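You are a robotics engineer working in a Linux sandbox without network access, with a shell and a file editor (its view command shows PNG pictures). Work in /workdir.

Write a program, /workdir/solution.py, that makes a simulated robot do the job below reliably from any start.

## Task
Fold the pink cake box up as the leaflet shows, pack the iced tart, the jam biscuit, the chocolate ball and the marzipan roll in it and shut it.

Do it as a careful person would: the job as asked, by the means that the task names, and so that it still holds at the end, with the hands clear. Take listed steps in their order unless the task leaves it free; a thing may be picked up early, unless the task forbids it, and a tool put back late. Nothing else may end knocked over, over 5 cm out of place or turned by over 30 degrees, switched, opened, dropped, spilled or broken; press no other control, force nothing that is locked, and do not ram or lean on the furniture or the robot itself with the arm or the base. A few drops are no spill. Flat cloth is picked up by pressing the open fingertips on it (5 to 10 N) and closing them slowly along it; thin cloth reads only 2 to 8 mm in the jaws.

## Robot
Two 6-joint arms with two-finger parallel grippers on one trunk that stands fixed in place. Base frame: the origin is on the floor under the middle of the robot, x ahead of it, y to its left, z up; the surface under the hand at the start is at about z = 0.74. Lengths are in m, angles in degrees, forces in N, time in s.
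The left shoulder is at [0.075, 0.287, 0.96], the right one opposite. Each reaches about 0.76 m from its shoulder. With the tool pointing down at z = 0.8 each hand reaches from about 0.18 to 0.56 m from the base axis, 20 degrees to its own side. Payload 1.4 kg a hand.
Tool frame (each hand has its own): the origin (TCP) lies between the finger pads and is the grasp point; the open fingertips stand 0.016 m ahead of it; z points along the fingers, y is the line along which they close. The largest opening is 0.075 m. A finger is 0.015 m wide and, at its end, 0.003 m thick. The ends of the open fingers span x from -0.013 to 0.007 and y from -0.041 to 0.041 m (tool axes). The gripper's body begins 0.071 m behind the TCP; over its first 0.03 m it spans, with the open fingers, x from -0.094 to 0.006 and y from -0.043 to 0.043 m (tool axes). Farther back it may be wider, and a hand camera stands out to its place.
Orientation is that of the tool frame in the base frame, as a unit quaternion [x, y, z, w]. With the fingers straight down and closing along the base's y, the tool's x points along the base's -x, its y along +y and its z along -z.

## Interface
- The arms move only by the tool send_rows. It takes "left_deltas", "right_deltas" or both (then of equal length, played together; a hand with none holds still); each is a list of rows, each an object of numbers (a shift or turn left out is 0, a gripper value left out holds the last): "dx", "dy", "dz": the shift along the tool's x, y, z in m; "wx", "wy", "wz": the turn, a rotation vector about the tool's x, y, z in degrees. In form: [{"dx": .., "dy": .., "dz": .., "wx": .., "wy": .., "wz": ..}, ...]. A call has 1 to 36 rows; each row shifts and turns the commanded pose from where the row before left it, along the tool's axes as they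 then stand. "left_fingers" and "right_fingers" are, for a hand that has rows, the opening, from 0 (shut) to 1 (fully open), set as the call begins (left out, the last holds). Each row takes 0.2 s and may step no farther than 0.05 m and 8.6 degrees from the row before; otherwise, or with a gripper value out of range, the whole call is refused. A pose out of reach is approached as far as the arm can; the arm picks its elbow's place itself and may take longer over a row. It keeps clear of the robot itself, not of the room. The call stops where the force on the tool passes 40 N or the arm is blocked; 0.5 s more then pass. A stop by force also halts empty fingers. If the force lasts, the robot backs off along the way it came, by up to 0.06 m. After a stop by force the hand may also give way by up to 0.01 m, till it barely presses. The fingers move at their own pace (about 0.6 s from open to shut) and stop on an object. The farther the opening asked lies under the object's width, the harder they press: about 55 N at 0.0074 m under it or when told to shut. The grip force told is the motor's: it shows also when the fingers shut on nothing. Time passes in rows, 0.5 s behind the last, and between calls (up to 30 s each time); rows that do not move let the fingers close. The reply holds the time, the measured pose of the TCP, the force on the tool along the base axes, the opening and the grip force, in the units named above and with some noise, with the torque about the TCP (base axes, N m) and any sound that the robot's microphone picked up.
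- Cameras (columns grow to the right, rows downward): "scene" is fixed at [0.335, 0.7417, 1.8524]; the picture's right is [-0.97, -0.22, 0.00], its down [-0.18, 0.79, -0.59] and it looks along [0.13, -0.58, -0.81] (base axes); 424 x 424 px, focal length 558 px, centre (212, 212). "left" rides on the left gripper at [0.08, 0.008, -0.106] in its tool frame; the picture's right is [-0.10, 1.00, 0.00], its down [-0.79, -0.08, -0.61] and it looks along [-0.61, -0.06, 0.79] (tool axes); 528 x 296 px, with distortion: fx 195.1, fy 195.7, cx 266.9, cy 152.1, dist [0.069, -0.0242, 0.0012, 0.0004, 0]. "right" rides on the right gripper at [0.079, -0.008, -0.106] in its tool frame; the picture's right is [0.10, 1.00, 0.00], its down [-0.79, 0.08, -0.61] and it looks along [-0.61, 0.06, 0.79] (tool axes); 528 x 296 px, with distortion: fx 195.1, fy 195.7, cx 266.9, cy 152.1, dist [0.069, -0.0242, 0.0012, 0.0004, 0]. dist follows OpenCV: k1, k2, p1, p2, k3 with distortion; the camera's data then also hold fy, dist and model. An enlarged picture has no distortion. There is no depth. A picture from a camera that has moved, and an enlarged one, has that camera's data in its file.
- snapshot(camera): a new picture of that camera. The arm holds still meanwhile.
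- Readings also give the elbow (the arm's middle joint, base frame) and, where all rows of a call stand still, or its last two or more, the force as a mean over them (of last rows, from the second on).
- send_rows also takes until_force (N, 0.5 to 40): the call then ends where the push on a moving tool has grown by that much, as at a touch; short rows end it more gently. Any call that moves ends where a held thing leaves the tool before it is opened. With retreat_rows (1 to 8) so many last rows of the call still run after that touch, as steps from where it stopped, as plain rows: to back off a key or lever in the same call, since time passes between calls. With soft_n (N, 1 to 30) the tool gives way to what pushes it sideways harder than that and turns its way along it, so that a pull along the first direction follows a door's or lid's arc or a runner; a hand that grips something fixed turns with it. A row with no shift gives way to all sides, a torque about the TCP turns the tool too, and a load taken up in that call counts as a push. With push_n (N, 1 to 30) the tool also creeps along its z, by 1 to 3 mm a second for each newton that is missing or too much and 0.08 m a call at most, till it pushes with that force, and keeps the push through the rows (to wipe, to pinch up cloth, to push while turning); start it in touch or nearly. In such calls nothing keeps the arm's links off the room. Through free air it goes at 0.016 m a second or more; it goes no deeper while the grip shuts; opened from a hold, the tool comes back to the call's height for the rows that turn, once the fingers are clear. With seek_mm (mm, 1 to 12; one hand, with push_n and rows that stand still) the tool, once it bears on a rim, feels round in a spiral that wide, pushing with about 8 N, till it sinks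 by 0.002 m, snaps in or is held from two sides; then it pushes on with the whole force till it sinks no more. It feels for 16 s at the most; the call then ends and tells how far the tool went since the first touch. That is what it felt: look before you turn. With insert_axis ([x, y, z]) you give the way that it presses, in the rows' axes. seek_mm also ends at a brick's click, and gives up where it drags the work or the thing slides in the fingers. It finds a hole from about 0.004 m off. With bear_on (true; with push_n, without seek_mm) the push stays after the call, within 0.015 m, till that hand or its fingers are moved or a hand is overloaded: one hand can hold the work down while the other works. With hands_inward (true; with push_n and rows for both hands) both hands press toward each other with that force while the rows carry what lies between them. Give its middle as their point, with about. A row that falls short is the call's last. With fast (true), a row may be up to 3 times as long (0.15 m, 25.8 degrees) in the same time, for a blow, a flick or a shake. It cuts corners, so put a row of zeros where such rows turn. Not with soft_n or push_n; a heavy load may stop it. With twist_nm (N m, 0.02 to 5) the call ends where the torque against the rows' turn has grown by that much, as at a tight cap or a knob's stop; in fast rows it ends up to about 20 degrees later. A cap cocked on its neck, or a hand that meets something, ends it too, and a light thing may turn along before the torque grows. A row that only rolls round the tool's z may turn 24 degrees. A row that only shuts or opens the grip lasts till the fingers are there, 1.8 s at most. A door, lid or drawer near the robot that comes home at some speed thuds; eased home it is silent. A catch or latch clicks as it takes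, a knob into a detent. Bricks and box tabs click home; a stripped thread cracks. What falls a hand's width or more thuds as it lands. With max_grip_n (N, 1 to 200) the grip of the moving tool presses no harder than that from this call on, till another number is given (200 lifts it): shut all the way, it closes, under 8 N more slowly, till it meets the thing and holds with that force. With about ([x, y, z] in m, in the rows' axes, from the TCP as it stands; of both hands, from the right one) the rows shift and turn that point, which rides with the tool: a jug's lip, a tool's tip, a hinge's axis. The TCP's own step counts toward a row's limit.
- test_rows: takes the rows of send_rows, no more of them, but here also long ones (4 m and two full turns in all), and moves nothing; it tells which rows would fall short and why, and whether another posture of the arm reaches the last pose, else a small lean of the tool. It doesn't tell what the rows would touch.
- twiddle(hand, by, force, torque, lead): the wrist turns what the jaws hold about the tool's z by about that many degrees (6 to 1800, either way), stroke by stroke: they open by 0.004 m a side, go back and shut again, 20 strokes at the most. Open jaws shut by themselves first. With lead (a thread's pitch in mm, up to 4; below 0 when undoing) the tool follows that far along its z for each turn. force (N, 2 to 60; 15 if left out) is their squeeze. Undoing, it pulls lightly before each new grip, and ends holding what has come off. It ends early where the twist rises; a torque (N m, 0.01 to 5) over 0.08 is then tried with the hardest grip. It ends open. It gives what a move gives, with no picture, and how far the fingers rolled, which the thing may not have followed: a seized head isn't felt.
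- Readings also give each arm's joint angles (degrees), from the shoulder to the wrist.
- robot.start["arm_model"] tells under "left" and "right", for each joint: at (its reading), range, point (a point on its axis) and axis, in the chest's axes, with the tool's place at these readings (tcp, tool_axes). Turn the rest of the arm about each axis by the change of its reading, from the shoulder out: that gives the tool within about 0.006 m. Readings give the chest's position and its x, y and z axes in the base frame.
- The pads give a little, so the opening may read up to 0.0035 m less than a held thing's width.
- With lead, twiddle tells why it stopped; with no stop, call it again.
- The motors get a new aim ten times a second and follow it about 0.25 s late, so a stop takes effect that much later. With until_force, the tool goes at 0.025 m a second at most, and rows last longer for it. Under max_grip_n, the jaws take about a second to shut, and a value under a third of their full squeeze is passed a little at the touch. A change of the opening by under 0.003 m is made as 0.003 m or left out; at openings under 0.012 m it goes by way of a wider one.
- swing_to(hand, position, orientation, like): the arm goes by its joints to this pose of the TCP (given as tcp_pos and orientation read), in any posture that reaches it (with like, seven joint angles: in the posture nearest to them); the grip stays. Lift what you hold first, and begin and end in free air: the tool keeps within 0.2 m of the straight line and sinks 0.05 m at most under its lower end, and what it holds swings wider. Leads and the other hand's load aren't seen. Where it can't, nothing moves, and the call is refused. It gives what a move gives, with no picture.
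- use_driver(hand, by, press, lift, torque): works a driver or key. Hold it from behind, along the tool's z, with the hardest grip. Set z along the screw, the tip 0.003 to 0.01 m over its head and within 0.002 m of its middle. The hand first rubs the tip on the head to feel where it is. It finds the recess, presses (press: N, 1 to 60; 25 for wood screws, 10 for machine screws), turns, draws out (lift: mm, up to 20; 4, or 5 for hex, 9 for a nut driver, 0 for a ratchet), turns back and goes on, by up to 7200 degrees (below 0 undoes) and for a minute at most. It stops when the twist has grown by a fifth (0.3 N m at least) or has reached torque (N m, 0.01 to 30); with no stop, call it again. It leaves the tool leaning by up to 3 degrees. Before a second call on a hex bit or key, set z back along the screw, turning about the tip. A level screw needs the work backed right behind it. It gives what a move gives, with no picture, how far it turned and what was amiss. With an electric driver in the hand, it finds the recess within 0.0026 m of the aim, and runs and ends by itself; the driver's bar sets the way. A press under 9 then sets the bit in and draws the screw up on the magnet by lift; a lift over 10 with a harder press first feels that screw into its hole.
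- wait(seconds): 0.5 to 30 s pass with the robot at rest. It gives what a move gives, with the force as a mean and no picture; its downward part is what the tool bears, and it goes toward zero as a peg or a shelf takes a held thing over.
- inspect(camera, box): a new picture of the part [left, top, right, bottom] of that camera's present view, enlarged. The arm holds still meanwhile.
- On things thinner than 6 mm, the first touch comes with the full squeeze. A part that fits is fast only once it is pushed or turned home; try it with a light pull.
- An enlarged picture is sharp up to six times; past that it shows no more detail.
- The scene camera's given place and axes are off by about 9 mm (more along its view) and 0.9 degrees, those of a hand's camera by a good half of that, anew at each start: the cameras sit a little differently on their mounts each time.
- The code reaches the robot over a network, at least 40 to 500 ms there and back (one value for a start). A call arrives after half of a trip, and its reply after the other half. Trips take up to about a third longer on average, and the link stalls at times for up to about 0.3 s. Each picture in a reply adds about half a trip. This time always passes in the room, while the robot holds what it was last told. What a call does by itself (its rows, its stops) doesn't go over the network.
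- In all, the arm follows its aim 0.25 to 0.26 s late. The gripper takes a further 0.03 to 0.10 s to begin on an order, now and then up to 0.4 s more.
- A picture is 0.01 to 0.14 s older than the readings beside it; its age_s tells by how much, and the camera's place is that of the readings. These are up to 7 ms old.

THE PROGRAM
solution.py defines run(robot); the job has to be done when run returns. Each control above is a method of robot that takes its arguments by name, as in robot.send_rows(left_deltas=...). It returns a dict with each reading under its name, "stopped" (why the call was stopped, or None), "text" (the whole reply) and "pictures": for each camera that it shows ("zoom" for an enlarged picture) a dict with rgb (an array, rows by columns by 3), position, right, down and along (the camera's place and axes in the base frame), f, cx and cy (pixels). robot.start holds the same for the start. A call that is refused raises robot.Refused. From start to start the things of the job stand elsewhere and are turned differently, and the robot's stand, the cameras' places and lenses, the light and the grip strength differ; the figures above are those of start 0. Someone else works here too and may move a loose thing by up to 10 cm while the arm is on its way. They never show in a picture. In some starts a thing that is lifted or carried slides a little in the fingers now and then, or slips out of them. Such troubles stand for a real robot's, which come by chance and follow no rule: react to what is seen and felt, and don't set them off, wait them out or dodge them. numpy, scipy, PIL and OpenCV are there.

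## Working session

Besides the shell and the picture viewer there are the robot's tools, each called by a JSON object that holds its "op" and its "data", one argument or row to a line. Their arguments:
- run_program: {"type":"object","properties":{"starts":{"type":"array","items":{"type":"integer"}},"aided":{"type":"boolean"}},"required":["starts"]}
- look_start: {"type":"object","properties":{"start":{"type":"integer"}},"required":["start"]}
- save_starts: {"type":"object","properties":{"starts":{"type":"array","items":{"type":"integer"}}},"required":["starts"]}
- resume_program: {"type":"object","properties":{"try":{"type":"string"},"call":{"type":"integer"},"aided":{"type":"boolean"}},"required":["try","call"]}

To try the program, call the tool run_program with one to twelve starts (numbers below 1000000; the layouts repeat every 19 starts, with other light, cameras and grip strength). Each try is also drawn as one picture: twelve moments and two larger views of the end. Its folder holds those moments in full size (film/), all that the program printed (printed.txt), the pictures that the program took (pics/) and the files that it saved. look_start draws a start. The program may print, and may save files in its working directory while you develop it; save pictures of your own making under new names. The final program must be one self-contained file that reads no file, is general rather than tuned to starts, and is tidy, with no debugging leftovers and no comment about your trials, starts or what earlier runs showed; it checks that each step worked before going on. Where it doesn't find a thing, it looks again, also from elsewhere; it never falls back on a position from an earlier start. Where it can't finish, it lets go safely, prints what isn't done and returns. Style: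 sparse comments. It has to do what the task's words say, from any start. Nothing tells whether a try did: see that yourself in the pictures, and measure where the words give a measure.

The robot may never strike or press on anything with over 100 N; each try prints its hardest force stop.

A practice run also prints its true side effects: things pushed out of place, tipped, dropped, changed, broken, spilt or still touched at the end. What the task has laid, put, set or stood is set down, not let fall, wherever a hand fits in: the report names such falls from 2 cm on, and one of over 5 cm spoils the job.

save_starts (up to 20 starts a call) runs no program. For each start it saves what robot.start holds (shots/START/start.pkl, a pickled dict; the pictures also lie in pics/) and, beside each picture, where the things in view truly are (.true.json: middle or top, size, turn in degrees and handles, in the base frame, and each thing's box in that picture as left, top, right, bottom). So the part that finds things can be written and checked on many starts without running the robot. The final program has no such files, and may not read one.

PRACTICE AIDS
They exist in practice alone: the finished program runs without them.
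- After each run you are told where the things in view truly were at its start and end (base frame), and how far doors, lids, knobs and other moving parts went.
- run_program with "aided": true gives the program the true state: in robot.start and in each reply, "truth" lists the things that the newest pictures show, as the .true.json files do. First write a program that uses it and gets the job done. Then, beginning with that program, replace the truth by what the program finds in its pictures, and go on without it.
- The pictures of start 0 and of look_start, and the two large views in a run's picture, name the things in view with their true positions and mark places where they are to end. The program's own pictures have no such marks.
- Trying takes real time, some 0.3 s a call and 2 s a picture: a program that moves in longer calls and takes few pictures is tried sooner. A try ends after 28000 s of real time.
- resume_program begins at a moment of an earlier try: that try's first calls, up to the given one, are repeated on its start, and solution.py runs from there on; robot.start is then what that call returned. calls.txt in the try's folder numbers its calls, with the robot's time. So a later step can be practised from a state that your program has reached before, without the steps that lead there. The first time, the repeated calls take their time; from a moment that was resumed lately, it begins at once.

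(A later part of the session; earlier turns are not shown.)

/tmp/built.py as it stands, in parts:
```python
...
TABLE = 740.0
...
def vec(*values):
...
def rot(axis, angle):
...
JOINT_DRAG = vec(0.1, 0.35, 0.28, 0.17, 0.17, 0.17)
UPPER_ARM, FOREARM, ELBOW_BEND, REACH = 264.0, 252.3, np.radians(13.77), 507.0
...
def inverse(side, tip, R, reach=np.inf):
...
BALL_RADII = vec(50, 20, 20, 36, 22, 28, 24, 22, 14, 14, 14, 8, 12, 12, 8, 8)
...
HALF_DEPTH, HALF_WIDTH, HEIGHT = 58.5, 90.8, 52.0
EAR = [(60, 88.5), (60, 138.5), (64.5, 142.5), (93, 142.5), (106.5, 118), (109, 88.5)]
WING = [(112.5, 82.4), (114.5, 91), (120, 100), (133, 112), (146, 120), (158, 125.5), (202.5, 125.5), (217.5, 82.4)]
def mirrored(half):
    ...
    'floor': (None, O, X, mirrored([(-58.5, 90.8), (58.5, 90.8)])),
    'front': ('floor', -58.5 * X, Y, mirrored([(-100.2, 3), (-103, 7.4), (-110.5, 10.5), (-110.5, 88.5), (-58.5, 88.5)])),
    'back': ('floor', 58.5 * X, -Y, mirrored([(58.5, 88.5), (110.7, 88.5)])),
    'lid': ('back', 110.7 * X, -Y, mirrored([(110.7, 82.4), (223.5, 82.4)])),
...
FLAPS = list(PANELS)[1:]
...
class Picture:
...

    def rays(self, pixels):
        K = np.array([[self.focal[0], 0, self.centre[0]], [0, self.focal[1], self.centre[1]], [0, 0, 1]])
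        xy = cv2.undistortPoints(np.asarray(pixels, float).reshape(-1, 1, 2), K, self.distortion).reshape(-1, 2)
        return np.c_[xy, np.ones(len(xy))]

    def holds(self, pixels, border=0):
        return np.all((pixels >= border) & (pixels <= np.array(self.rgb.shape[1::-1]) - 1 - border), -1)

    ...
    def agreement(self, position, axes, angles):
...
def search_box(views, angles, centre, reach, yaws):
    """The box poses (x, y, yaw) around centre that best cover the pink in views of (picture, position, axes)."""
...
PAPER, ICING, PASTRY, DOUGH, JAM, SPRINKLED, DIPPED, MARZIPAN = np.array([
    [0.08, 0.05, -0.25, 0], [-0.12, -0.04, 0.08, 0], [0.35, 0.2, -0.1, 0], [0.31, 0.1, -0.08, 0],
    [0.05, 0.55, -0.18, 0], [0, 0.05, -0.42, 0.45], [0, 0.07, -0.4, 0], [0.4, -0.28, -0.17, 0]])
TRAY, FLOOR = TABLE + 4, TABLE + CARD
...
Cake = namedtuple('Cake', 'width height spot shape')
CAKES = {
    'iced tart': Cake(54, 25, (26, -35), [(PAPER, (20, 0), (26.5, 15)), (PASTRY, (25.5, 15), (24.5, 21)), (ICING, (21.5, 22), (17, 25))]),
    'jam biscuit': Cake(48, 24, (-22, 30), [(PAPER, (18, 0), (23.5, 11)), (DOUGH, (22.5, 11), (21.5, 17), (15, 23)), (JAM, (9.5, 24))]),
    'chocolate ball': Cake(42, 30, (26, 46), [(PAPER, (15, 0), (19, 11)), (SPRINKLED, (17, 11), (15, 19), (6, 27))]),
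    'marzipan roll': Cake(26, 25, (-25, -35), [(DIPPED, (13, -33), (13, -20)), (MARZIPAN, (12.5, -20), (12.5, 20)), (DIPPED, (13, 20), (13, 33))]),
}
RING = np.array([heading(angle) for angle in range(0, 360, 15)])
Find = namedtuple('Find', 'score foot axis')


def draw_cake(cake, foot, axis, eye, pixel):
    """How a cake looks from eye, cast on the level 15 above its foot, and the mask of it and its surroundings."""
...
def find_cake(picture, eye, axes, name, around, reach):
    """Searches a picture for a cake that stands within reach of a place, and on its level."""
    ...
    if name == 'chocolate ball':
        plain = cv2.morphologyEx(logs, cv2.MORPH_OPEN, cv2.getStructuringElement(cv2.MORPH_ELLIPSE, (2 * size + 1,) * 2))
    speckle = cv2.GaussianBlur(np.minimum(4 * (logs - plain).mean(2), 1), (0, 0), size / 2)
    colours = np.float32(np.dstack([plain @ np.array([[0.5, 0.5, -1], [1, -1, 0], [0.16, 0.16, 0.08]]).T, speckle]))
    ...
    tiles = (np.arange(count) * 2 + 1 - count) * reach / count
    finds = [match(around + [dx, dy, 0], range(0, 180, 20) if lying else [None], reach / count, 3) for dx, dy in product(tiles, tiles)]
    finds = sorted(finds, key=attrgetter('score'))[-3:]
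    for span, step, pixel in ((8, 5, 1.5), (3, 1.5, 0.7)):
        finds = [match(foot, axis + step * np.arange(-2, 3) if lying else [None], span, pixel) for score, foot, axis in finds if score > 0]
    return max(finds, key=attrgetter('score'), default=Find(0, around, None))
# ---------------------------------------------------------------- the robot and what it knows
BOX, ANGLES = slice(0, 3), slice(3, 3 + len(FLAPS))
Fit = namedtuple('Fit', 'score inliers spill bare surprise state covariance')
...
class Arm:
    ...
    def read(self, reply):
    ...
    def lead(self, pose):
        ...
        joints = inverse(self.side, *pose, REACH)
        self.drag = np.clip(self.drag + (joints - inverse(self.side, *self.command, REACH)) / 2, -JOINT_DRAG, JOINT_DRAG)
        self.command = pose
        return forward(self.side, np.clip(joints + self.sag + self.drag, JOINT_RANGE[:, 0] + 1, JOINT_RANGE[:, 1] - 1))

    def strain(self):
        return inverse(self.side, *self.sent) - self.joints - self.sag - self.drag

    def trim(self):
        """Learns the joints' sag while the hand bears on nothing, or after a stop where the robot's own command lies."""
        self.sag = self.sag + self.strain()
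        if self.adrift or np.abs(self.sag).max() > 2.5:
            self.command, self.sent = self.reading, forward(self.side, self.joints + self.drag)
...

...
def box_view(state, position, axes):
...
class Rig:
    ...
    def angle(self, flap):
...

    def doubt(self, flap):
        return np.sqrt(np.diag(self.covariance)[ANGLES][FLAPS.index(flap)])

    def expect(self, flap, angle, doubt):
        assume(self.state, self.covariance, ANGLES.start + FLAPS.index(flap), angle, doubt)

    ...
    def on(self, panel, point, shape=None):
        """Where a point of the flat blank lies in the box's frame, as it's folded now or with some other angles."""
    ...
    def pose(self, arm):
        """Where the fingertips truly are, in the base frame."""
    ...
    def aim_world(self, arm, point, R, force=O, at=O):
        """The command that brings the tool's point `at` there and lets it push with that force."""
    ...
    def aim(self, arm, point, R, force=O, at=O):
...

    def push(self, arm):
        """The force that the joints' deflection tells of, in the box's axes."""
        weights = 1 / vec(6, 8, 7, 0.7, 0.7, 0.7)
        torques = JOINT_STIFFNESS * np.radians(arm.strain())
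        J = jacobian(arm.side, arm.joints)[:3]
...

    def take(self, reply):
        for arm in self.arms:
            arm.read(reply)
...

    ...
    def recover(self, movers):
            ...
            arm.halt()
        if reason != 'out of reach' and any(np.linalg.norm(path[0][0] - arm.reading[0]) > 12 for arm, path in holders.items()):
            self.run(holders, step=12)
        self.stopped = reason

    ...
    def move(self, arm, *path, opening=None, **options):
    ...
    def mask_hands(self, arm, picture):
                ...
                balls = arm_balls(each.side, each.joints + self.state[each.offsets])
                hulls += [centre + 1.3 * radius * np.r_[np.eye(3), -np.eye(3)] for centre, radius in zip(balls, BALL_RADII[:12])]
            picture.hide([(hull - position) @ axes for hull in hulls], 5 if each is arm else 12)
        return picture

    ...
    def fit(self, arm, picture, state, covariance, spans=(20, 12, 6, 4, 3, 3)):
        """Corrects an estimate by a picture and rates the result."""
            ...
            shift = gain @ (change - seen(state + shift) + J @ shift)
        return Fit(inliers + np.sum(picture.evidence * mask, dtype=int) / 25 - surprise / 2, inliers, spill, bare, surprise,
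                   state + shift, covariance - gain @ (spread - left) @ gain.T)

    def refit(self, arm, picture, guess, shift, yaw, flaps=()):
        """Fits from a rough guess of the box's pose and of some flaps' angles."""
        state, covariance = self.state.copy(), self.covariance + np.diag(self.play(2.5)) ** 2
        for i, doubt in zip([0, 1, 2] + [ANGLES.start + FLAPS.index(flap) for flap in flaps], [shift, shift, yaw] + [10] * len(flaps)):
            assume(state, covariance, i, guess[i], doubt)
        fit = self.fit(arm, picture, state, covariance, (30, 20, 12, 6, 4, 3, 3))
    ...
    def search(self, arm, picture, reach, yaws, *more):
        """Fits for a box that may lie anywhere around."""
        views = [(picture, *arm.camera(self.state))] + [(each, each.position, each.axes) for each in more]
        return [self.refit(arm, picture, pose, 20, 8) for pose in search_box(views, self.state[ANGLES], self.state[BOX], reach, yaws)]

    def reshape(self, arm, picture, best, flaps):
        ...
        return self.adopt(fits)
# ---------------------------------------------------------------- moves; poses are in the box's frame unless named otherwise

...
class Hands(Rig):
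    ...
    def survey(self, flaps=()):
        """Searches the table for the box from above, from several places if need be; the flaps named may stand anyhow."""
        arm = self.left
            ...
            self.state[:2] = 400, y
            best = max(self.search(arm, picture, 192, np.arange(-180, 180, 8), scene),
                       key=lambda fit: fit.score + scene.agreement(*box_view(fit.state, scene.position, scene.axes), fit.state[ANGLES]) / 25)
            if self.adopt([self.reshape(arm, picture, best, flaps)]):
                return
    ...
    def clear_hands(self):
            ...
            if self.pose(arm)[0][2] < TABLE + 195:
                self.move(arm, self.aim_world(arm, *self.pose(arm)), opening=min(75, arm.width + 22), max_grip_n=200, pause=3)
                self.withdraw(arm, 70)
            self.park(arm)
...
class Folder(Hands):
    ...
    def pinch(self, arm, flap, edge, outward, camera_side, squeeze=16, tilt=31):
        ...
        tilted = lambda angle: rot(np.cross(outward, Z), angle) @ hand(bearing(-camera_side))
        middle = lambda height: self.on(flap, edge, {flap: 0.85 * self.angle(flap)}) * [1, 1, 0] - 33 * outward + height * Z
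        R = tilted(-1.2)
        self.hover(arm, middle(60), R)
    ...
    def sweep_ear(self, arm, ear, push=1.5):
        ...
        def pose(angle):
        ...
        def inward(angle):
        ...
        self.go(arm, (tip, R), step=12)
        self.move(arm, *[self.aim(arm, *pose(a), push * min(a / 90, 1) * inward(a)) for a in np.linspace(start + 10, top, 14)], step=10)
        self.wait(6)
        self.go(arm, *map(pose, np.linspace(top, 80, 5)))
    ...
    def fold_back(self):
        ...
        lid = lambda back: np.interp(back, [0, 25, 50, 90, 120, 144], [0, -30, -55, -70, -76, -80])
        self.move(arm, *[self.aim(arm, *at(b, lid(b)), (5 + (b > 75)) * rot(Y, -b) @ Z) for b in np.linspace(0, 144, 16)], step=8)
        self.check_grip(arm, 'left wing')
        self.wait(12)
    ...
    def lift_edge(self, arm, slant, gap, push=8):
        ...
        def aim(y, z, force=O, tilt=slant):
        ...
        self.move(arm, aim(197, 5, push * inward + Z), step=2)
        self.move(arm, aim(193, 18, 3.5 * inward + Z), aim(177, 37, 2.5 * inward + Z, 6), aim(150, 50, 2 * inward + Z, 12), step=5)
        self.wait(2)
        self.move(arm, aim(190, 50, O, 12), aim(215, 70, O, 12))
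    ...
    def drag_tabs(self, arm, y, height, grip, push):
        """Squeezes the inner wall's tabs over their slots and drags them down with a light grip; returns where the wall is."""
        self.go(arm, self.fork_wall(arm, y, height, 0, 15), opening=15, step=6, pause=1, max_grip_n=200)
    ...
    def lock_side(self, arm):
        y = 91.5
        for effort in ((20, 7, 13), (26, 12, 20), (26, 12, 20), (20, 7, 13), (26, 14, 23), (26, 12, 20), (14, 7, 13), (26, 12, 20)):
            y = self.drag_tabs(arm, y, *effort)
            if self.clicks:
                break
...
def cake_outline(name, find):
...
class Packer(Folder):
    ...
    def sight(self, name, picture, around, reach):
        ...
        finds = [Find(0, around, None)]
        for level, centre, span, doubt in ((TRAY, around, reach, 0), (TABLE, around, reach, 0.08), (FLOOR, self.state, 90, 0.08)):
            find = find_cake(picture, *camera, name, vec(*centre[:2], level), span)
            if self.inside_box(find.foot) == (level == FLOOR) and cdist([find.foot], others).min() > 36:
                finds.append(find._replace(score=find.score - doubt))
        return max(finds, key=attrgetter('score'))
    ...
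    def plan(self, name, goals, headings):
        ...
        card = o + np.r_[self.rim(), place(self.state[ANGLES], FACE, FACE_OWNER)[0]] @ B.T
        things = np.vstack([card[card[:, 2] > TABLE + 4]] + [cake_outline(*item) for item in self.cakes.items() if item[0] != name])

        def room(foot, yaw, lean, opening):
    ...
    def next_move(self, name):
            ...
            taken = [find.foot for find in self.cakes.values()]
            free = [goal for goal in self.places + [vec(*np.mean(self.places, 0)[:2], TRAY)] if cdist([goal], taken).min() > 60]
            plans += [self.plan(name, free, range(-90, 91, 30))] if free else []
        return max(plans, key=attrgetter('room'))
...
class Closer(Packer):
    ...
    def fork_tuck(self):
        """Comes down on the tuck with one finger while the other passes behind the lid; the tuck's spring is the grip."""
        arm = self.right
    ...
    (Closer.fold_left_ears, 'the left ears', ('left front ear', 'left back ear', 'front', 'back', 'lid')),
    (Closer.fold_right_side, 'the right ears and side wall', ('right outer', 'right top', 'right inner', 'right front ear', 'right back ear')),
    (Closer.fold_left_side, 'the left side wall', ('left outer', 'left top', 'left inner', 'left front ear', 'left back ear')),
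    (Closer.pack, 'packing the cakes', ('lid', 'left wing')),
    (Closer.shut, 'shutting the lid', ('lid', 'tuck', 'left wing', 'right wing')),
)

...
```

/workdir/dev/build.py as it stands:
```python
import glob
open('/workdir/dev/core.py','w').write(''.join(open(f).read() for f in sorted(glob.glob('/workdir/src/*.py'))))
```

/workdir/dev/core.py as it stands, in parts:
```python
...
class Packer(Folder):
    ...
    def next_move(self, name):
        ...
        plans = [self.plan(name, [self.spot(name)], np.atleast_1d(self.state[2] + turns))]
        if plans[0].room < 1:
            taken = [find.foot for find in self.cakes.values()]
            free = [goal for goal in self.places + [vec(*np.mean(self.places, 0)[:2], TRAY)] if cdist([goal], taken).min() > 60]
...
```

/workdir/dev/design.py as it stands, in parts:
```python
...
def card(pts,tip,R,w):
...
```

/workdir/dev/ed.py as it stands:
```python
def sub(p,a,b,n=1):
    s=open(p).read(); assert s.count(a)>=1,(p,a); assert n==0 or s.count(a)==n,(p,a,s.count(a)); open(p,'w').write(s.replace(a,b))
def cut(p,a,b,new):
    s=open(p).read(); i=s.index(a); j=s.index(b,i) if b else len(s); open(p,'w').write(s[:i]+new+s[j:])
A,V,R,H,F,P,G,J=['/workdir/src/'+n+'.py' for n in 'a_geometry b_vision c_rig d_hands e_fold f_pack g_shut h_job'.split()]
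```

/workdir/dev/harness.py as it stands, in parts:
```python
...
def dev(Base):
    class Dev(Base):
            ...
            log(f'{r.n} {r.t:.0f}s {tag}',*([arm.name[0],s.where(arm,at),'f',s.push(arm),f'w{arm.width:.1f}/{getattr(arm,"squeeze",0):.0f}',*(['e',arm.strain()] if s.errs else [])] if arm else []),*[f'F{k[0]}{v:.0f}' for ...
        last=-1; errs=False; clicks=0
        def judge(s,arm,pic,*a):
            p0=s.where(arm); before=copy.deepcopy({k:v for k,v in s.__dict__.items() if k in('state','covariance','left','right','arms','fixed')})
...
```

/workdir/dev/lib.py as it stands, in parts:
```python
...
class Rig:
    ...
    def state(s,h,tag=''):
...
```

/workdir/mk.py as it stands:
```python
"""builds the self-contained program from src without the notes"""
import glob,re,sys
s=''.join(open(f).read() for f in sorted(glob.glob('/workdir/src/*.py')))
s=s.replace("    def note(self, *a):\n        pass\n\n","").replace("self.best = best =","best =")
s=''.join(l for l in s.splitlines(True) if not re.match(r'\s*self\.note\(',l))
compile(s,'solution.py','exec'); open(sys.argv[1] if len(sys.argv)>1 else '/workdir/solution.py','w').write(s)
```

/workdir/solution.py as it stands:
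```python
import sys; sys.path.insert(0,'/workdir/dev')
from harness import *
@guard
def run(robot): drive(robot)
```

```bash
cd /workdir && cp -r src bak/src_112 && python3 - <<'E'
import sys
sys.path.insert(0,'dev')
from ed import *
cut(V,"    def rays(self, pixels):","    def holds(","")
cut(R,"    def doubt(self, flap):","    def expect(","")
s=open(R).read(); i=s.index("    def push(self, arm):"); j=s.index("    def take(self, reply):"); push=s[i:j]
cut(R,"    def push(self, arm):","    def take(self, reply):","")
sub('dev/harness.py',"        last=-1; errs=False; clicks=0\n","".join("    "+l if l.strip() else "" for l in push.splitlines(True))+"        last=-1; errs=False; clicks=0\n")
sub(A,"""    'front': ('floor', -58.5 * X, Y, mirrored([(-100.2, 3), (-103, 7.4), (-110.5, 10.5), (-110.5, 88.5), (-58.5, 88.5)])),
""","""    'front': ('floor', -58.5 * X, Y, mirrored(FRONT)),
""")
sub(A,"EAR = [(60, 88.5),","FRONT = [(-100.2, 3), (-103, 7.4), (-110.5, 10.5), (-110.5, 88.5), (-58.5, 88.5)]\nEAR = [(60, 88.5),")
cut(V,"    'iced tart': Cake(","RING = ","""    'iced tart': Cake(54, 25, (26, -35), [
        (PAPER, (20, 0), (26.5, 15)), (PASTRY, (25.5, 15), (24.5, 21)), (ICING, (21.5, 22), (17, 25))]),
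    'jam biscuit': Cake(48, 24, (-22, 30), [
        (PAPER, (18, 0), (23.5, 11)), (DOUGH, (22.5, 11), (21.5, 17), (15, 23)), (JAM, (9.5, 24))]),
    'chocolate ball': Cake(42, 30, (24, 45), [
        (PAPER, (15, 0), (19, 11)), (SPRINKLED, (17, 11), (15, 19), (6, 27))]),
    'marzipan roll': Cake(26, 25, (-25, -36), [
        (DIPPED, (13, -33), (13, -20)), (MARZIPAN, (12.5, -20), (12.5, 20)), (DIPPED, (13, 20), (13, 33))]),
}
""")
sub(V,"""        plain = cv2.morphologyEx(logs, cv2.MORPH_OPEN, cv2.getStructuringElement(cv2.MORPH_ELLIPSE, (2 * size + 1,) * 2))
""","""        disc = cv2.getStructuringElement(cv2.MORPH_ELLIPSE, (2 * size + 1,) * 2)
        plain = cv2.morphologyEx(logs, cv2.MORPH_OPEN, disc)
""")
sub(V,"range(0, 180, 20) if lying else [None], reach / count, 3) for dx, dy in product(tiles, tiles)]","range(0, 180, 20) if lying else [None], reach / count, 3)\n             for dx, dy in product(tiles, tiles)]")
sub(V,"if lying else [None], span, pixel) for score, foot, axis in finds if score > 0]","if lying else [None], span, pixel)\n                 for score, foot, axis in finds if score > 0]")
sub(R,"""        self.drag = np.clip(self.drag + (joints - inverse(self.side, *self.command, REACH)) / 2, -JOINT_DRAG, JOINT_DRAG)
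""","""        step = joints - inverse(self.side, *self.command, REACH)
        self.drag = np.clip(self.drag + step / 2, -JOINT_DRAG, JOINT_DRAG)
""")
sub(R,"""    def strain(self):
        return inverse(self.side, *self.sent) - self.joints - self.sag - self.drag

""","")
sub(R,"""        \"\"\"Learns the joints' sag while the hand bears on nothing, or after a stop where the robot's own command lies.\"\"\"
        self.sag = self.sag + self.strain()
""","""        \"\"\"Learns the joints' sag while the hand bears on nothing, or after a stop where the command lies.\"\"\"
        self.sag = inverse(self.side, *self.sent) - self.joints - self.drag
""")
sub('dev/harness.py',"arm.strain()","(inverse(arm.side,*arm.sent)-arm.joints-arm.sag-arm.drag)",0)
sub(R,"""        if reason != 'out of reach' and any(np.linalg.norm(path[0][0] - arm.reading[0]) > 12 for arm, path in holders.items()):
""","""        pushing = any(np.linalg.norm(path[0][0] - arm.reading[0]) > 12 for arm, path in holders.items())
        if pushing and reason != 'out of reach':
""")
sub(R,"""                hulls += [centre + 1.3 * radius * np.r_[np.eye(3), -np.eye(3)] for centre, radius in zip(balls, BALL_RADII[:12])]
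""","""                hulls += [centre + 1.3 * radius * np.r_[np.eye(3), -np.eye(3)]
                          for centre, radius in zip(balls, BALL_RADII[:12])]
""")
sub(R,"""        return Fit(inliers + np.sum(picture.evidence * mask, dtype=int) / 25 - surprise / 2, inliers, spill, bare, surprise,
                   state + shift, covariance - gain @ (spread - left) @ gain.T)
""","""        score = inliers + np.sum(picture.evidence * mask, dtype=int) / 25 - surprise / 2
        return Fit(score, inliers, spill, bare, surprise, state + shift, covariance - gain @ (spread - left) @ gain.T)
""")
sub(R,"""        for i, doubt in zip([0, 1, 2] + [ANGLES.start + FLAPS.index(flap) for flap in flaps], [shift, shift, yaw] + [10] * len(flaps)):
""","""        for i, doubt in [(0, shift), (1, shift), (2, yaw)] + [(ANGLES.start + FLAPS.index(flap), 10) for flap in flaps]:
""")
sub(R,"""        return [self.refit(arm, picture, pose, 20, 8) for pose in search_box(views, self.state[ANGLES], self.state[BOX], reach, yaws)]
""","""        poses = search_box(views, self.state[ANGLES], self.state[BOX], reach, yaws)
        return [self.refit(arm, picture, pose, 20, 8) for pose in poses]
""")
sub(H,"moves; poses are in the box's frame unless named otherwise","moves; poses are in the box's frame")
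sub(H,"Searches the table for the box from above, from several places if need be; the flaps named may stand anyhow.","Searches the table for the box, from several places if need be; the flaps named may stand anyhow.")
sub(H,"""            best = max(self.search(arm, picture, 192, np.arange(-180, 180, 8), scene),
                       key=lambda fit: fit.score + scene.agreement(*box_view(fit.state, scene.position, scene.axes), fit.state[ANGLES]) / 25)
""","""            backing = lambda state: scene.agreement(*box_view(state, scene.position, scene.axes), state[ANGLES])
            best = max(self.search(arm, picture, 192, np.arange(-180, 180, 8), scene),
                       key=lambda fit: fit.score + backing(fit.state) / 25)
""")
sub(H,"""                self.move(arm, self.aim_world(arm, *self.pose(arm)), opening=min(75, arm.width + 22), max_grip_n=200, pause=3)
""","""                slack = self.aim_world(arm, *self.pose(arm))
                self.move(arm, slack, opening=min(75, arm.width + 22), max_grip_n=200, pause=3)
""")
sub(F,"""        middle = lambda height: self.on(flap, edge, {flap: 0.85 * self.angle(flap)}) * [1, 1, 0] - 33 * outward + height * Z
""","""        below_edge = lambda: self.on(flap, edge, {flap: 0.85 * self.angle(flap)}) * [1, 1, 0]
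        middle = lambda height: below_edge() - 33 * outward + height * Z
""")
sub(F,"""        self.move(arm, *[self.aim(arm, *pose(a), push * min(a / 90, 1) * inward(a)) for a in np.linspace(start + 10, top, 14)], step=10)
""","""        sweep = [self.aim(arm, *pose(a), push * min(a / 90, 1) * inward(a)) for a in np.linspace(start + 10, top, 14)]
        self.move(arm, *sweep, step=10)
""")
sub(F,"""        self.move(arm, *[self.aim(arm, *at(b, lid(b)), (5 + (b > 75)) * rot(Y, -b) @ Z) for b in np.linspace(0, 144, 16)], step=8)
""","""        arc = [self.aim(arm, *at(b, lid(b)), (5 + (b > 75)) * rot(Y, -b) @ Z) for b in np.linspace(0, 144, 16)]
        self.move(arm, *arc, step=8)
""")
sub(F,"aim(177, 37, 2.5 * inward + Z, 6), aim(150","aim(177, 37, 2.5 * inward + Z, 6),\n                  aim(150")
sub(F,"Squeezes the inner wall's tabs over their slots and drags them down with a light grip; returns where the wall is.","Squeezes the tabs over their slots and drags them down in a light grip; returns where the wall is.")
sub(F,"""        y = 91.5
        for effort in ((20, 7, 13), (26, 12, 20), (26, 12, 20), (20, 7, 13), (26, 14, 23), (26, 12, 20), (14, 7, 13), (26, 12, 20)):
            y = self.drag_tabs(arm, y, *effort)
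""","""        y, light, firm = 91.5, (7, 13), (12, 20)
        for height, effort in zip((20, 26, 26, 20, 26, 26, 14, 26), (light, firm, firm) * 3):
            y = self.drag_tabs(arm, y, height, *effort)
""")
sub(P,"""        for level, centre, span, doubt in ((TRAY, around, reach, 0), (TABLE, around, reach, 0.08), (FLOOR, self.state, 90, 0.08)):
""","""        for level, centre, span in ((TRAY, around, reach), (TABLE, around, reach), (FLOOR, self.state, 90)):
""")
sub(P,"score=find.score - doubt","score=find.score - 0.08 * (level != TRAY)")
sub(P,"""        things = np.vstack([card[card[:, 2] > TABLE + 4]] + [cake_outline(*item) for item in self.cakes.items() if item[0] != name])
""","""        others = [cake_outline(*item) for item in self.cakes.items() if item[0] != name]
        things = np.vstack([card[card[:, 2] > TABLE + 4]] + others)
""")
sub(P,"""            free = [goal for goal in self.places + [vec(*np.mean(self.places, 0)[:2], TRAY)] if cdist([goal], taken).min() > 60]
""","""            middle = vec(*np.mean(self.places, 0)[:2], TRAY)
            free = [goal for goal in self.places + [middle] if cdist([goal], taken).min() > 60]
""")
sub(G,"Comes down on the tuck with one finger while the other passes behind the lid; the tuck's spring is the grip.","Comes down with one finger on the tuck and the other behind the lid; the tuck's spring is the grip.")
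sub(J,"""    (Closer.fold_right_side, 'the right ears and side wall', ('right outer', 'right top', 'right inner', 'right front ear', 'right back ear')),
    (Closer.fold_left_side, 'the left side wall', ('left outer', 'left top', 'left inner', 'left front ear', 'left back ear')),
""","""    (Closer.fold_right_side, 'the right ears and side wall',
     ('right outer', 'right top', 'right inner', 'right front ear', 'right back ear')),
    (Closer.fold_left_side, 'the left side wall',
     ('left outer', 'left top', 'left inner', 'left front ear', 'left back ear')),
""")
E
python3 dev/build.py; python3 mk.py /tmp/built.py && python3 lint.py /tmp/built.py; grep -n "self.places" /tmp/built.py; grep -n "#" /tmp/built.py
```

```text
default only pinch squeeze
default only pinch tilt
default only scoop opening
default only sweep_ear push
default only lift_edge push
default only hold_ear lean
default only fold_right_wing top
default only crease_left_wing top
default only crease_tuck top
1893 lines; >120: 0 >130: 0 max 120
1409:        self.cakes, self.packed, self.places, self.surveys = {}, [], [], 0
1449:                    if find.score > sure and cdist([find.foot], self.places + [O]).min() < near:
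1451:                        self.places += [find.foot] * int(find.foot[2] == TRAY)
1484:            middle = vec(*np.mean(self.places, 0)[:2], TRAY)
1485:            free = [goal for goal in self.places + [middle] if cdist([goal], taken).min() > 60]
54:# ---------------------------------------------------------------- arm kinematics; a pose is (fingertips, tool axes)
149:# ---------------------------------------------------------------- the box; x points to the lid, y to the left
166:# Each panel: its parent, a point on its crease, the crease's axis and its outline on the flat blank.
224:# ---------------------------------------------------------------- pictures
398:# ---------------------------------------------------------------- the cakes
400:# Colours as yellowness, redness, lightness and speckle against the tray's.
406:# A cake's shape is a pile of (colour, rings as radius and place along its axis); the roll lies on its side.
484:# ---------------------------------------------------------------- the robot and what it knows
835:# ---------------------------------------------------------------- moves; poses are in the box's frame
982:# ---------------------------------------------------------------- folding
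985:# For each ear, as its sweep begins and ends: the hand's heading, where it leans and how far, and the tips' height.
1381:# ---------------------------------------------------------------- packing; cakes are kept track of in the base frame
1612:# ---------------------------------------------------------------- the lid
1852:# ---------------------------------------------------------------- the job
1854:# Each step, in words, and the flaps whose angles are in doubt after it has gone wrong.
```

```bash
cd /workdir && python3 - <<'E'
import sys
sys.path.insert(0,'dev')
from ed import *
sub(P,"        if plans[0].room < 1:\n","        if plans[0].room < 1 and self.places:\n")
E
python3 dev/build.py; python3 mk.py && python3 lint.py solution.py | tail -1 && cp solution.py bak/solution_113.py && python3 -c "import solution"; python3 -c "
print([(50000//19+11*i)*19+l for i,l in enumerate([15,16,17,1,5,6,10,18,0,2,4,7])])"
```

```text
1893 lines; >120: 0 >130: 0 max 120
[50004, 50214, 50424, 50617, 50830, 51040, 51253, 51470, 51661, 51872, 52083, 52295]
```

{"op": "run_program", "data": {
  "starts": [50004,50214,50424,50617,50830,51040,51253,51470,51661,51872,52083,52295]
}}

```text
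start 50004: the program ran to its end; ended at 1033 s after 515 calls; force stops 0; side effects: none; picture: runs/113_start50004/film.png
truly, at the start (base frame, m): pink cake box middle [0.35, 0.167, 0.741], turned -110.0 degrees; iced tart middle [0.341, -0.169, 0.756], turned -36.0 degrees; pink cake box inside top [0.354, 0.166, 0.742], turned -110.0 degrees; jam biscuit middle [0.419, -0.226, 0.756], turned -36.0 degrees; chocolate ball middle [0.271, -0.266, 0.759], turned -36.0 degrees; marzipan roll middle [0.348, -0.323, 0.756], turned -30.0 degrees; pink cake box right outer wall middle [0.311, 0.057, 0.741], turned to -0.0 degrees (shut 90.0, open 0.0); cake sheet middle [0.345, -0.246, 0.744], turned -36.0 degrees; pink cake box right wall top middle [0.302, 0.03, 0.741], turned to 0.0 degrees (shut 90.0, open 0.0); pink cake box right back ear middle [0.39, 0.032, 0.741], turned to 0.0 degrees (shut 90.0, open 0.0); pink cake box right inner wall middle [0.292, 0.004, 0.741], turned to 0.0 degrees (shut 90.0, open 0.0); pink cake box right front ear middle [0.234, 0.087, 0.741], turned to -0.0 degrees (shut 90.0, open 0.0); pink cake box back wall middle [0.43, 0.139, 0.741], turned to -0.0 degrees (shut 90.0, open 0.0); pink cake box front wall middle [0.271, 0.195, 0.741], turned to 0.0 degrees (shut 90.0, open 0.0); pink cake box right lid wing middle [0.477, 0.014, 0.741], turned to 0.0 degrees (shut 90.0, open 0.0); pink cake box lid middle [0.509, 0.111, 0.741], turned to -0.0 degrees (shut 90.0, open 0.0)
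truly, at the end (base frame, m): cake sheet middle [0.345, -0.246, 0.744], turned -36.0 degrees; pink cake box left wall top middle [0.38, 0.221, 0.793], turned to 89.6 degrees (shut 90.0, open 0.0); pink cake box left outer wall middle [0.379, 0.223, 0.767], turned to 89.5 degrees (shut 90.0, open 0.0); pink cake box left lid wing middle [0.381, 0.215, 0.772], turned to 88.8 degrees (shut 90.0, open 0.0); pink cake box lid middle [0.421, 0.143, 0.791], turned to 90.6 degrees (shut 90.0, open 0.0); pink cake box tuck flap middle [0.372, 0.117, 0.766], turned to 93.0 degrees (shut 90.0, open 0.0); pink cake box front wall middle [0.369, 0.115, 0.767], turned to 89.1 degrees (shut 90.0, open 0.0); pink cake box right wall top middle [0.463, 0.064, 0.793], turned to 92.5 degrees (shut 90.0, open 0.0); pink cake box right outer wall middle [0.464, 0.062, 0.767], turned to 89.5 degrees (shut 90.0, open 0.0); pink cake box right lid wing middle [0.458, 0.069, 0.772], turned to 89.1 degrees (shut 90.0, open 0.0); pink cake box right inner wall middle [0.461, 0.067, 0.767], turned to 86.7 degrees (shut 90.0, open 0.0)
truly, parts that move: pink cake box right outer wall turns from 90 (shut) to 0 (open) degrees: -0 at the start, -0.2 to 90.5 on the way, 89.5 at the end; pink cake box right wall top turns from 90 (shut) to 0 (open) degrees: 0 at the start, -0.3 to 103.5 on the way, 92.5 at the end; pink cake box right back ear turns from 90 (shut) to 0 (open) degrees: 0 at the start, -7.4 to 147.3 on the way, 89.5 at the end; pink cake box right inner wall turns from 90 (shut) to 0 (open) degrees: 0 at the start, -0.1 to 108.4 on the way, 86.7 at the end; pink cake box right front ear turns from 90 (shut) to 0 (open) degrees: -0 at the start, -8.2 to 147.3 on the way, 89.5 at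 the end; pink cake box back wall turns from 90 (shut) to 0 (open) degrees: -0 at the start, -0.1 to 141.2 on the way, 91.5 at the end; pink cake box front wall turns from 90 (shut) to 0 (open) degrees: 0 at the start, 0 to 144.7 on the way, 89.1 at the end; pink cake box right lid wing turns from 90 (shut) to 0 (open) degrees: 0 at the start, 0 to 151.5 on the way, 89.1 at the end

start 50214: the program ran to its end; ended at 1011 s after 513 calls; force stops 0; side effects: none; picture: runs/113_start50214/film.png
truly, at the start (base frame, m): pink cake box middle [0.458, 0.169, 0.741], turned -88.0 degrees; iced tart middle [0.51, -0.221, 0.756], turned 95.0 degrees; pink cake box inside top [0.462, 0.169, 0.742], turned -88.0 degrees; jam biscuit middle [0.501, -0.125, 0.756], turned 95.0 degrees; chocolate ball middle [0.629, -0.209, 0.759], turned 95.0 degrees; marzipan roll middle [0.62, -0.114, 0.756], turned 101.0 degrees; pink cake box front wall middle [0.374, 0.167, 0.741], turned to 0.0 degrees (shut 90.0, open 0.0); pink cake box right front ear middle [0.378, 0.053, 0.741], turned to -0.0 degrees (shut 90.0, open 0.0); pink cake box left front ear middle [0.372, 0.281, 0.741], turned to -0.0 degrees (shut 90.0, open 0.0); pink cake box right outer wall middle [0.461, 0.052, 0.741], turned to -0.0 degrees (shut 90.0, open 0.0); pink cake box right wall top middle [0.462, 0.024, 0.741], turned to 0.0 degrees (shut 90.0, open 0.0); pink cake box left outer wall middle [0.455, 0.286, 0.741], turned to -0.0 degrees (shut 90.0, open 0.0); pink cake box right inner wall middle [0.463, -0.004, 0.741], turned to 0.0 degrees (shut 90.0, open 0.0); pink cake box left wall top middle [0.454, 0.314, 0.741], turned to 0.0 degrees (shut 90.0, open 0.0);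 pink cake box back wall middle [0.543, 0.171, 0.741], turned to -0.0 degrees (shut 90.0, open 0.0); pink cake box left inner wall middle [0.453, 0.342, 0.741], turned to 0.0 degrees (shut 90.0, open 0.0)
truly, at the end (base frame, m): pink cake box left wall top middle [0.399, 0.197, 0.793], turned to 89.5 degrees (shut 90.0, open 0.0); pink cake box left outer wall middle [0.398, 0.199, 0.767], turned to 89.5 degrees (shut 90.0, open 0.0); pink cake box left lid wing middle [0.4, 0.191, 0.772], turned to 88.8 degrees (shut 90.0, open 0.0); cake sheet middle [0.566, -0.167, 0.744], turned 95.0 degrees; pink cake box lid middle [0.441, 0.118, 0.791], turned to 90.6 degrees (shut 90.0, open 0.0); pink cake box back wall middle [0.492, 0.146, 0.767], turned to 91.5 degrees (shut 90.0, open 0.0); pink cake box tuck flap middle [0.392, 0.092, 0.766], turned to 91.3 degrees (shut 90.0, open 0.0); pink cake box front wall middle [0.389, 0.091, 0.767], turned to 89.0 degrees (shut 90.0, open 0.0); pink cake box right wall top middle [0.483, 0.04, 0.793], turned to 95.0 degrees (shut 90.0, open 0.0); pink cake box right outer wall middle [0.484, 0.038, 0.767], turned to 89.5 degrees (shut 90.0, open 0.0); pink cake box right lid wing middle [0.478, 0.045, 0.772], turned to 89.7 degrees (shut 90.0, open 0.0); pink cake box right inner wall middle [0.482, 0.043, 0.767], turned to 84.2 degrees (shut 90.0, open 0.0)
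truly, parts that move: pink cake box front wall turns from 90 (shut) to 0 (open) degrees: 0 at the start, 0 to 144.6 on the way, 89 at the end; pink cake box right front ear turns from 90 (shut) to 0 (open) degrees: -0 at the start, -7.9 to 151.9 on the way, 89.5 at the end; pink cake box left front ear turns from 90 (shut) to 0 (open) degrees: -0 at the start, -7.9 to 150.8 on the way, 89.5 at the end; pink cake box right outer wall turns from 90 (shut) to 0 (open) degrees: -0 at the start, -0 to 90.5 on the way, 89.5 at the end; pink cake box right wall top turns from 90 (shut) to 0 (open) degrees: 0 at the start, -0.1 to 103 on the way, 95 at the end; pink cake box left outer wall turns from 90 (shut) to 0 (open) degrees: -0 at the start, -0 to 90.5 on the way, 89.5 at the end; pink cake box right inner wall turns from 90 (shut) to 0 (open) degrees: 0 at the start, 0 to 107.4 on the way, 84.2 at the end; pink cake box left wall top turns from 90 (shut) to 0 (open) degrees: 0 at the start, -0.1 to 102.5 on the way, 89.5 at the end

start 50424: the program ran to its end; ended at 888 s after 478 calls; force stops 0; side effects: none; picture: runs/113_start50424/film.png
truly, at the start (base frame, m): pink cake box middle [0.336, 0.229, 0.741], turned -94.0 degrees; iced tart middle [0.392, -0.104, 0.756], turned -33.0 degrees; pink cake box inside top [0.34, 0.228, 0.742], turned -94.0 degrees; jam biscuit middle [0.472, -0.156, 0.756], turned -33.0 degrees; chocolate ball middle [0.327, -0.205, 0.759], turned -33.0 degrees; marzipan roll middle [0.408, -0.257, 0.756], turned -27.0 degrees; pink cake box right outer wall middle [0.327, 0.112, 0.741], turned to -0.0 degrees (shut 90.0, open 0.0); pink cake box right wall top middle [0.325, 0.084, 0.741], turned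 to 0.0 degrees (shut 90.0, open 0.0); pink cake box right front ear middle [0.245, 0.121, 0.741], turned to -0.0 degrees (shut 90.0, open 0.0); pink cake box right inner wall middle [0.323, 0.056, 0.741], turned to 0.0 degrees (shut 90.0, open 0.0); cake sheet middle [0.4, -0.181, 0.744], turned -33.0 degrees; pink cake box right back ear middle [0.41, 0.109, 0.741], turned to 0.0 degrees (shut 90.0, open 0.0); pink cake box front wall middle [0.252, 0.235, 0.741], turned to 0.0 degrees (shut 90.0, open 0.0); pink cake box back wall middle [0.421, 0.222, 0.741], turned to -0.0 degrees (shut 90.0, open 0.0); pink cake box right lid wing middle [0.498, 0.114, 0.741], turned to 0.0 degrees (shut 90.0, open 0.0); pink cake box lid middle [0.504, 0.216, 0.741], turned to 0.0 degrees (shut 90.0, open 0.0)
truly, at the end (base frame, m): cake sheet middle [0.4, -0.181, 0.744], turned -33.0 degrees; pink cake box left wall top middle [0.382, 0.219, 0.793], turned to 89.0 degrees (shut 90.0, open 0.0); pink cake box left outer wall middle [0.381, 0.221, 0.767], turned to 89.5 degrees (shut 90.0, open 0.0); pink cake box lid middle [0.421, 0.139, 0.791], turned to 90.8 degrees (shut 90.0, open 0.0); pink cake box tuck flap middle [0.373, 0.116, 0.766], turned to 96.6 degrees (shut 90.0, open 0.0); pink cake box front wall middle [0.368, 0.113, 0.767], turned to 89.2 degrees (shut 90.0, open 0.0); pink cake box right wall top middle [0.46, 0.06, 0.793], turned to 87.9 degrees (shut 90.0, open 0.0); pink cake box right outer wall middle [0.461, 0.058, 0.767], turned to 89.5 degrees (shut 90.0, open 0.0); pink cake box right lid wing middle [0.456, 0.065, 0.771], turned to 90.6 degrees (shut 90.0, open 0.0); pink cake box right inner wall middle [0.459, 0.062, 0.768], turned to 91.3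 degrees (shut 90.0, open 0.0)
truly, parts that move: pink cake box right outer wall turns from 90 (shut) to 0 (open) degrees: -0 at the start, -0 to 90.5 on the way, 89.5 at the end; pink cake box right wall top turns from 90 (shut) to 0 (open) degrees: 0 at the start, -0.1 to 103.6 on the way, 87.9 at the end; pink cake box right front ear turns from 90 (shut) to 0 (open) degrees: -0 at the start, -9.6 to 151.7 on the way, 89.5 at the end; pink cake box right inner wall turns from 90 (shut) to 0 (open) degrees: 0 at the start, -0.1 to 106.1 on the way, 91.3 at the end; pink cake box right back ear turns from 90 (shut) to 0 (open) degrees: 0 at the start, -12.1 to 153.5 on the way, 89.5 at the end; pink cake box front wall turns from 90 (shut) to 0 (open) degrees: 0 at the start, 0 to 145.4 on the way, 89.2 at the end; pink cake box back wall turns from 90 (shut) to 0 (open) degrees: -0 at the start, -0.2 to 143.5 on the way, 91.5 at the end; pink cake box right lid wing turns from 90 (shut) to 0 (open) degrees: 0 at the start, 0 to 154.3 on the way, 90.6 at the end

start 50617: the program ran to its end; ended at 920 s after 496 calls; force stops 1, the hardest at 40 N; side effects: none; picture: runs/113_start50617/film.png
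truly, at the start (base frame, m): pink cake box middle [0.386, 0.184, 0.741], turned -56.0 degrees; iced tart middle [0.561, -0.219, 0.756], turned 177.0 degrees; pink cake box inside top [0.389, 0.187, 0.742], turned -56.0 degrees; jam biscuit middle [0.465, -0.213, 0.756], turned 177.0 degrees; chocolate ball middle [0.568, -0.099, 0.759], turned 177.0 degrees; marzipan roll middle [0.472, -0.093, 0.756], turned -177.0 degrees; pink cake box front wall middle [0.316, 0.138, 0.741], turned to 0.0 degrees (shut 90.0, open 0.0); pink cake box back wall middle [0.456, 0.231, 0.741], turned to -0.0 degrees (shut 90.0, open 0.0); pink cake box left outer wall middle [0.321, 0.282, 0.741], turned to -0.0 degrees (shut 90.0, open 0.0); pink cake box left front ear middle [0.254, 0.233, 0.741], turned to -0.0 degrees (shut 90.0, open 0.0); pink cake box right outer wall middle [0.451, 0.087, 0.741], turned to -0.0 degrees (shut 90.0, open 0.0); pink cake box right front ear middle [0.38, 0.043, 0.741], turned to -0.0 degrees (shut 90.0, open 0.0); pink cake box left wall top middle [0.305, 0.305, 0.741], turned to 0.0 degrees (shut 90.0, open 0.0); pink cake box right wall top middle [0.466, 0.063, 0.741], turned to 0.0 degrees (shut 90.0, open 0.0); pink cake box left back ear middle [0.392, 0.325, 0.741], turned to 0.0 degrees (shut 90.0, open 0.0); pink cake box right back ear middle [0.518, 0.135, 0.741], turned to 0.0 degrees (shut 90.0, open 0.0)
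truly, at the end (base frame, m): pink cake box left wall top middle [0.381, 0.208, 0.793], turned to 89.3 degrees (shut 90.0, open 0.0); pink cake box left outer wall middle [0.38, 0.21, 0.767], turned to 89.5 degrees (shut 90.0, open 0.0); cake sheet middle [0.517, -0.156, 0.744], turned 177.0 degrees; pink cake box lid middle [0.421, 0.129, 0.791], turned to 90.7 degrees (shut 90.0, open 0.0); pink cake box tuck flap middle [0.373, 0.104, 0.766], turned to 95.3 degrees (shut 90.0, open 0.0); pink cake box front wall middle [0.369, 0.102, 0.767], turned to 89.1 degrees (shut 90.0, open 0.0); pink cake box right wall top middle [0.462, 0.051, 0.793], turned to 88.2 degrees (shut 90.0, open 0.0); pink cake box right outer wall middle [0.463, 0.049, 0.767], turned to 89.5 degrees (shut 90.0, open 0.0); pink cake box right lid wing middle [0.458, 0.055, 0.771], turned to 90.5 degrees (shut 90.0, open 0.0); pink cake box right inner wall middle [0.461, 0.053, 0.768], turned to 91.0 degrees (shut 90.0, open 0.0)
truly, parts that move: pink cake box front wall turns from 90 (shut) to 0 (open) degrees: 0 at the start, 0 to 144.6 on the way, 89.1 at the end; pink cake box back wall turns from 90 (shut) to 0 (open) degrees: -0 at the start, -0.1 to 138.7 on the way, 91.5 at the end; pink cake box left outer wall turns from 90 (shut) to 0 (open) degrees: -0 at the start, -0 to 90.5 on the way, 89.5 at the end; pink cake box left front ear turns from 90 (shut) to 0 (open) degrees: -0 at the start, -8.1 to 151.8 on the way, 89.5 at the end; pink cake box right outer wall turns from 90 (shut) to 0 (open) degrees: -0 at the start, -0.1 to 90.5 on the way, 89.5 at the end; pink cake box right front ear turns from 90 (shut) to 0 (open) degrees: -0 at the start, -8.1 to 148.1 on the way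, 89.5 at the end; pink cake box left wall top turns from 90 (shut) to 0 (open) degrees: 0 at the start, -0.1 to 103.3 on the way, 89.3 at the end; pink cake box right wall top turns from 90 (shut) to 0 (open) degrees: 0 at the start, -0.6 to 103.3 on the way, 88.2 at the end

start 50830: the program ran to its end; ended at 1027 s after 502 calls; force stops 0; side effects: none; picture: runs/113_start50830/film.png
truly, at the start (base frame, m): pink cake box middle [0.488, 0.182, 0.741], turned -62.0 degrees; iced tart middle [0.53, -0.366, 0.756], turned 103.0 degrees; pink cake box inside top [0.492, 0.184, 0.742], turned -62.0 degrees; jam biscuit middle [0.509, -0.273, 0.756], turned 103.0 degrees; chocolate ball middle [0.647, -0.34, 0.759], turned 103.0 degrees; marzipan roll middle [0.626, -0.246, 0.756], turned 109.0 degrees; pink cake box front wall middle [0.414, 0.142, 0.741], turned to 0.0 degrees (shut 90.0, open 0.0); pink cake box left front ear middle [0.361, 0.243, 0.741], turned to -0.0 degrees (shut 90.0, open 0.0); pink cake box right front ear middle [0.47, 0.042, 0.741], turned to -0.0 degrees (shut 90.0, open 0.0); pink cake box left outer wall middle [0.433, 0.285, 0.741], turned to -0.0 degrees (shut 90.0, open 0.0); pink cake box right outer wall middle [0.544, 0.079, 0.741], turned to -0.0 degrees (shut 90.0, open 0.0); pink cake box left wall top middle [0.419, 0.31, 0.741], turned to 0.0 degrees (shut 90.0, open 0.0); pink cake box right wall top middle [0.557, 0.054, 0.741], turned to 0.0 degrees (shut 90.0, open 0.0); pink cake box left inner wall middle [0.406, 0.334, 0.741], turned to 0.0 degrees (shut 90.0, open 0.0); pink cake box right inner wall middle [0.571, 0.029, 0.741], turned to 0.0 degrees (shut 90.0, open 0.0); pink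 cake box back wall middle [0.563, 0.222, 0.741], turned to -0.0 degrees (shut 90.0, open 0.0)
truly, at the end (base frame, m): pink cake box left wall top middle [0.371, 0.224, 0.793], turned to 89.6 degrees (shut 90.0, open 0.0); pink cake box left outer wall middle [0.37, 0.226, 0.767], turned to 89.5 degrees (shut 90.0, open 0.0); pink cake box left lid wing middle [0.373, 0.218, 0.772], turned to 88.8 degrees (shut 90.0, open 0.0); cake sheet middle [0.579, -0.306, 0.744], turned 103.0 degrees; pink cake box lid middle [0.416, 0.147, 0.791], turned to 90.6 degrees (shut 90.0, open 0.0); pink cake box back wall middle [0.466, 0.176, 0.767], turned to 91.5 degrees (shut 90.0, open 0.0); pink cake box tuck flap middle [0.369, 0.119, 0.766], turned to 92.8 degrees (shut 90.0, open 0.0); pink cake box front wall middle [0.366, 0.117, 0.767], turned to 89.1 degrees (shut 90.0, open 0.0); pink cake box right wall top middle [0.461, 0.07, 0.793], turned to 87.4 degrees (shut 90.0, open 0.0); pink cake box right outer wall middle [0.462, 0.068, 0.767], turned to 89.5 degrees (shut 90.0, open 0.0)
truly, parts that move: pink cake box front wall turns from 90 (shut) to 0 (open) degrees: 0 at the start, 0 to 145.5 on the way, 89.1 at the end; pink cake box left front ear turns from 90 (shut) to 0 (open) degrees: -0 at the start, -9.8 to 148.2 on the way, 89.5 at the end; pink cake box right front ear turns from 90 (shut) to 0 (open) degrees: -0 at the start, -9.8 to 147 on the way, 89.5 at the end; pink cake box left outer wall turns from 90 (shut) to 0 (open) degrees: -0 at the start, -0.1 to 90.5 on the way, 89.5 at the end; pink cake box right outer wall turns from 90 (shut) to 0 (open) degrees: -0 at the start, -0.2 to 90.5 on the way, 89.5 at the end; pink cake box left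 wall top turns from 90 (shut) to 0 (open) degrees: 0 at the start, 0 to 103.2 on the way, 89.6 at the end; pink cake box right wall top turns from 90 (shut) to 0 (open) degrees: 0 at the start, -0.7 to 101.4 on the way, 87.4 at the end; pink cake box left inner wall turns from 90 (shut) to 0 (open) degrees: 0 at the start, 0 to 107 on the way, 89.6 at the end

start 51040: the program ran to its end; ended at 64 s after 30 calls; force stops 0; side effects: none; picture: runs/113_start51040/film.png
truly, at the start (base frame, m): pink cake box middle [0.306, 0.212, 0.741], turned -71.0 degrees; iced tart middle [0.419, -0.12, 0.756], turned -98.0 degrees; pink cake box inside top [0.309, 0.214, 0.742], turned -71.0 degrees; jam biscuit middle [0.405, -0.215, 0.756], turned -98.0 degrees; chocolate ball middle [0.3, -0.103, 0.759], turned -98.0 degrees; marzipan roll middle [0.286, -0.198, 0.756], turned -92.0 degrees; cake sheet middle [0.352, -0.159, 0.744], turned -98.0 degrees; pink cake box back wall middle [0.386, 0.24, 0.741], turned to -0.0 degrees (shut 90.0, open 0.0); pink cake box right outer wall middle [0.344, 0.102, 0.741], turned to -0.0 degrees (shut 90.0, open 0.0); pink cake box right back ear middle [0.421, 0.132, 0.741], turned to 0.0 degrees (shut 90.0, open 0.0); pink cake box right wall top middle [0.353, 0.075, 0.741], turned to 0.0 degrees (shut 90.0, open 0.0); pink cake box front wall middle [0.226, 0.185, 0.741], turned to 0.0 degrees (shut 90.0, open 0.0); pink cake box right inner wall middle [0.362, 0.049, 0.741], turned to 0.0 degrees (shut 90.0, open 0.0); pink cake box right front ear middle [0.265, 0.077, 0.741], turned to -0.0 degrees (shut 90.0, open 0.0); pink cake box lid middle [0.464, 0.267, 0.741], turned to -0.0 degrees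 (shut 90.0, open 0.0); pink cake box right lid wing middle [0.5, 0.172, 0.741], turned to 0.0 degrees (shut 90.0, open 0.0)
truly, at the end (base frame, m): pink cake box middle [0.306, 0.212, 0.741], turned -71.0 degrees; iced tart middle [0.419, -0.12, 0.756], turned -98.0 degrees; pink cake box inside top [0.309, 0.214, 0.742], turned -71.0 degrees; jam biscuit middle [0.405, -0.215, 0.756], turned -98.0 degrees; chocolate ball middle [0.3, -0.103, 0.759], turned -98.0 degrees; marzipan roll middle [0.286, -0.198, 0.756], turned -92.0 degrees; pink cake box left inner wall middle [0.249, 0.376, 0.741], turned to 0.0 degrees (shut 90.0, open 0.0); pink cake box left wall top middle [0.258, 0.35, 0.741], turned to 0.0 degrees (shut 90.0, open 0.0); pink cake box left back ear middle [0.347, 0.347, 0.741], turned to 0.0 degrees (shut 90.0, open 0.0); pink cake box left outer wall middle [0.267, 0.323, 0.741], turned to -0.0 degrees (shut 90.0, open 0.0); cake sheet middle [0.352, -0.159, 0.744], turned -98.0 degrees; pink cake box left lid wing middle [0.433, 0.364, 0.741], turned to 0.0 degrees (shut 90.0, open 0.0); pink cake box left front ear middle [0.19, 0.293, 0.741], turned to -0.0 degrees (shut 90.0, open 0.0); pink cake box back wall middle [0.386, 0.24, 0.741], turned to -0.0 degrees (shut 90.0, open 0.0); pink cake box lid middle [0.464, 0.267, 0.741], turned to -0.0 degrees (shut 90.0, open 0.0); pink cake box front wall middle [0.226, 0.185, 0.741], turned to 0.0 degrees (shut 90.0, open 0.0)
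truly, parts that move: pink cake box back wall turns from 90 (shut) to 0 (open) degrees: -0 at the start, -0 to -0 on the way, -0 at the end; pink cake box right outer wall turns from 90 (shut) to 0 (open) degrees: -0 at the start, -0 to -0 on the way, -0 at the end; pink cake box right back ear turns from 90 (shut) to 0 (open) degrees: 0 at the start, 0 to 0 on the way, 0 at the end; pink cake box right wall top turns from 90 (shut) to 0 (open) degrees: 0 at the start, 0 to 0 on the way, 0 at the end; pink cake box front wall turns from 90 (shut) to 0 (open) degrees: 0 at the start, 0 to 0 on the way, 0 at the end; pink cake box right inner wall turns from 90 (shut) to 0 (open) degrees: 0 at the start, 0 to 0 on the way, 0 at the end; pink cake box right front ear turns from 90 (shut) to 0 (open) degrees: -0 at the start, -0 to -0 on the way, -0 at the end; pink cake box lid turns from 90 (shut) to 0 (open) degrees: -0 at the start, -0 to -0 on the way, -0 at the end
Once more, as the box does not look as it should.
Once more, as the box does not look as it should.
Giving up, as the box does not look as it should. Not done: the front wall, the back wall, the left ears, the right ears and side wall, the left side wall, packing the cakes, shutting the lid

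start 51253: the program ran to its end; ended at 932 s after 491 calls; force stops 0; side effects: none; picture: runs/113_start51253/film.png
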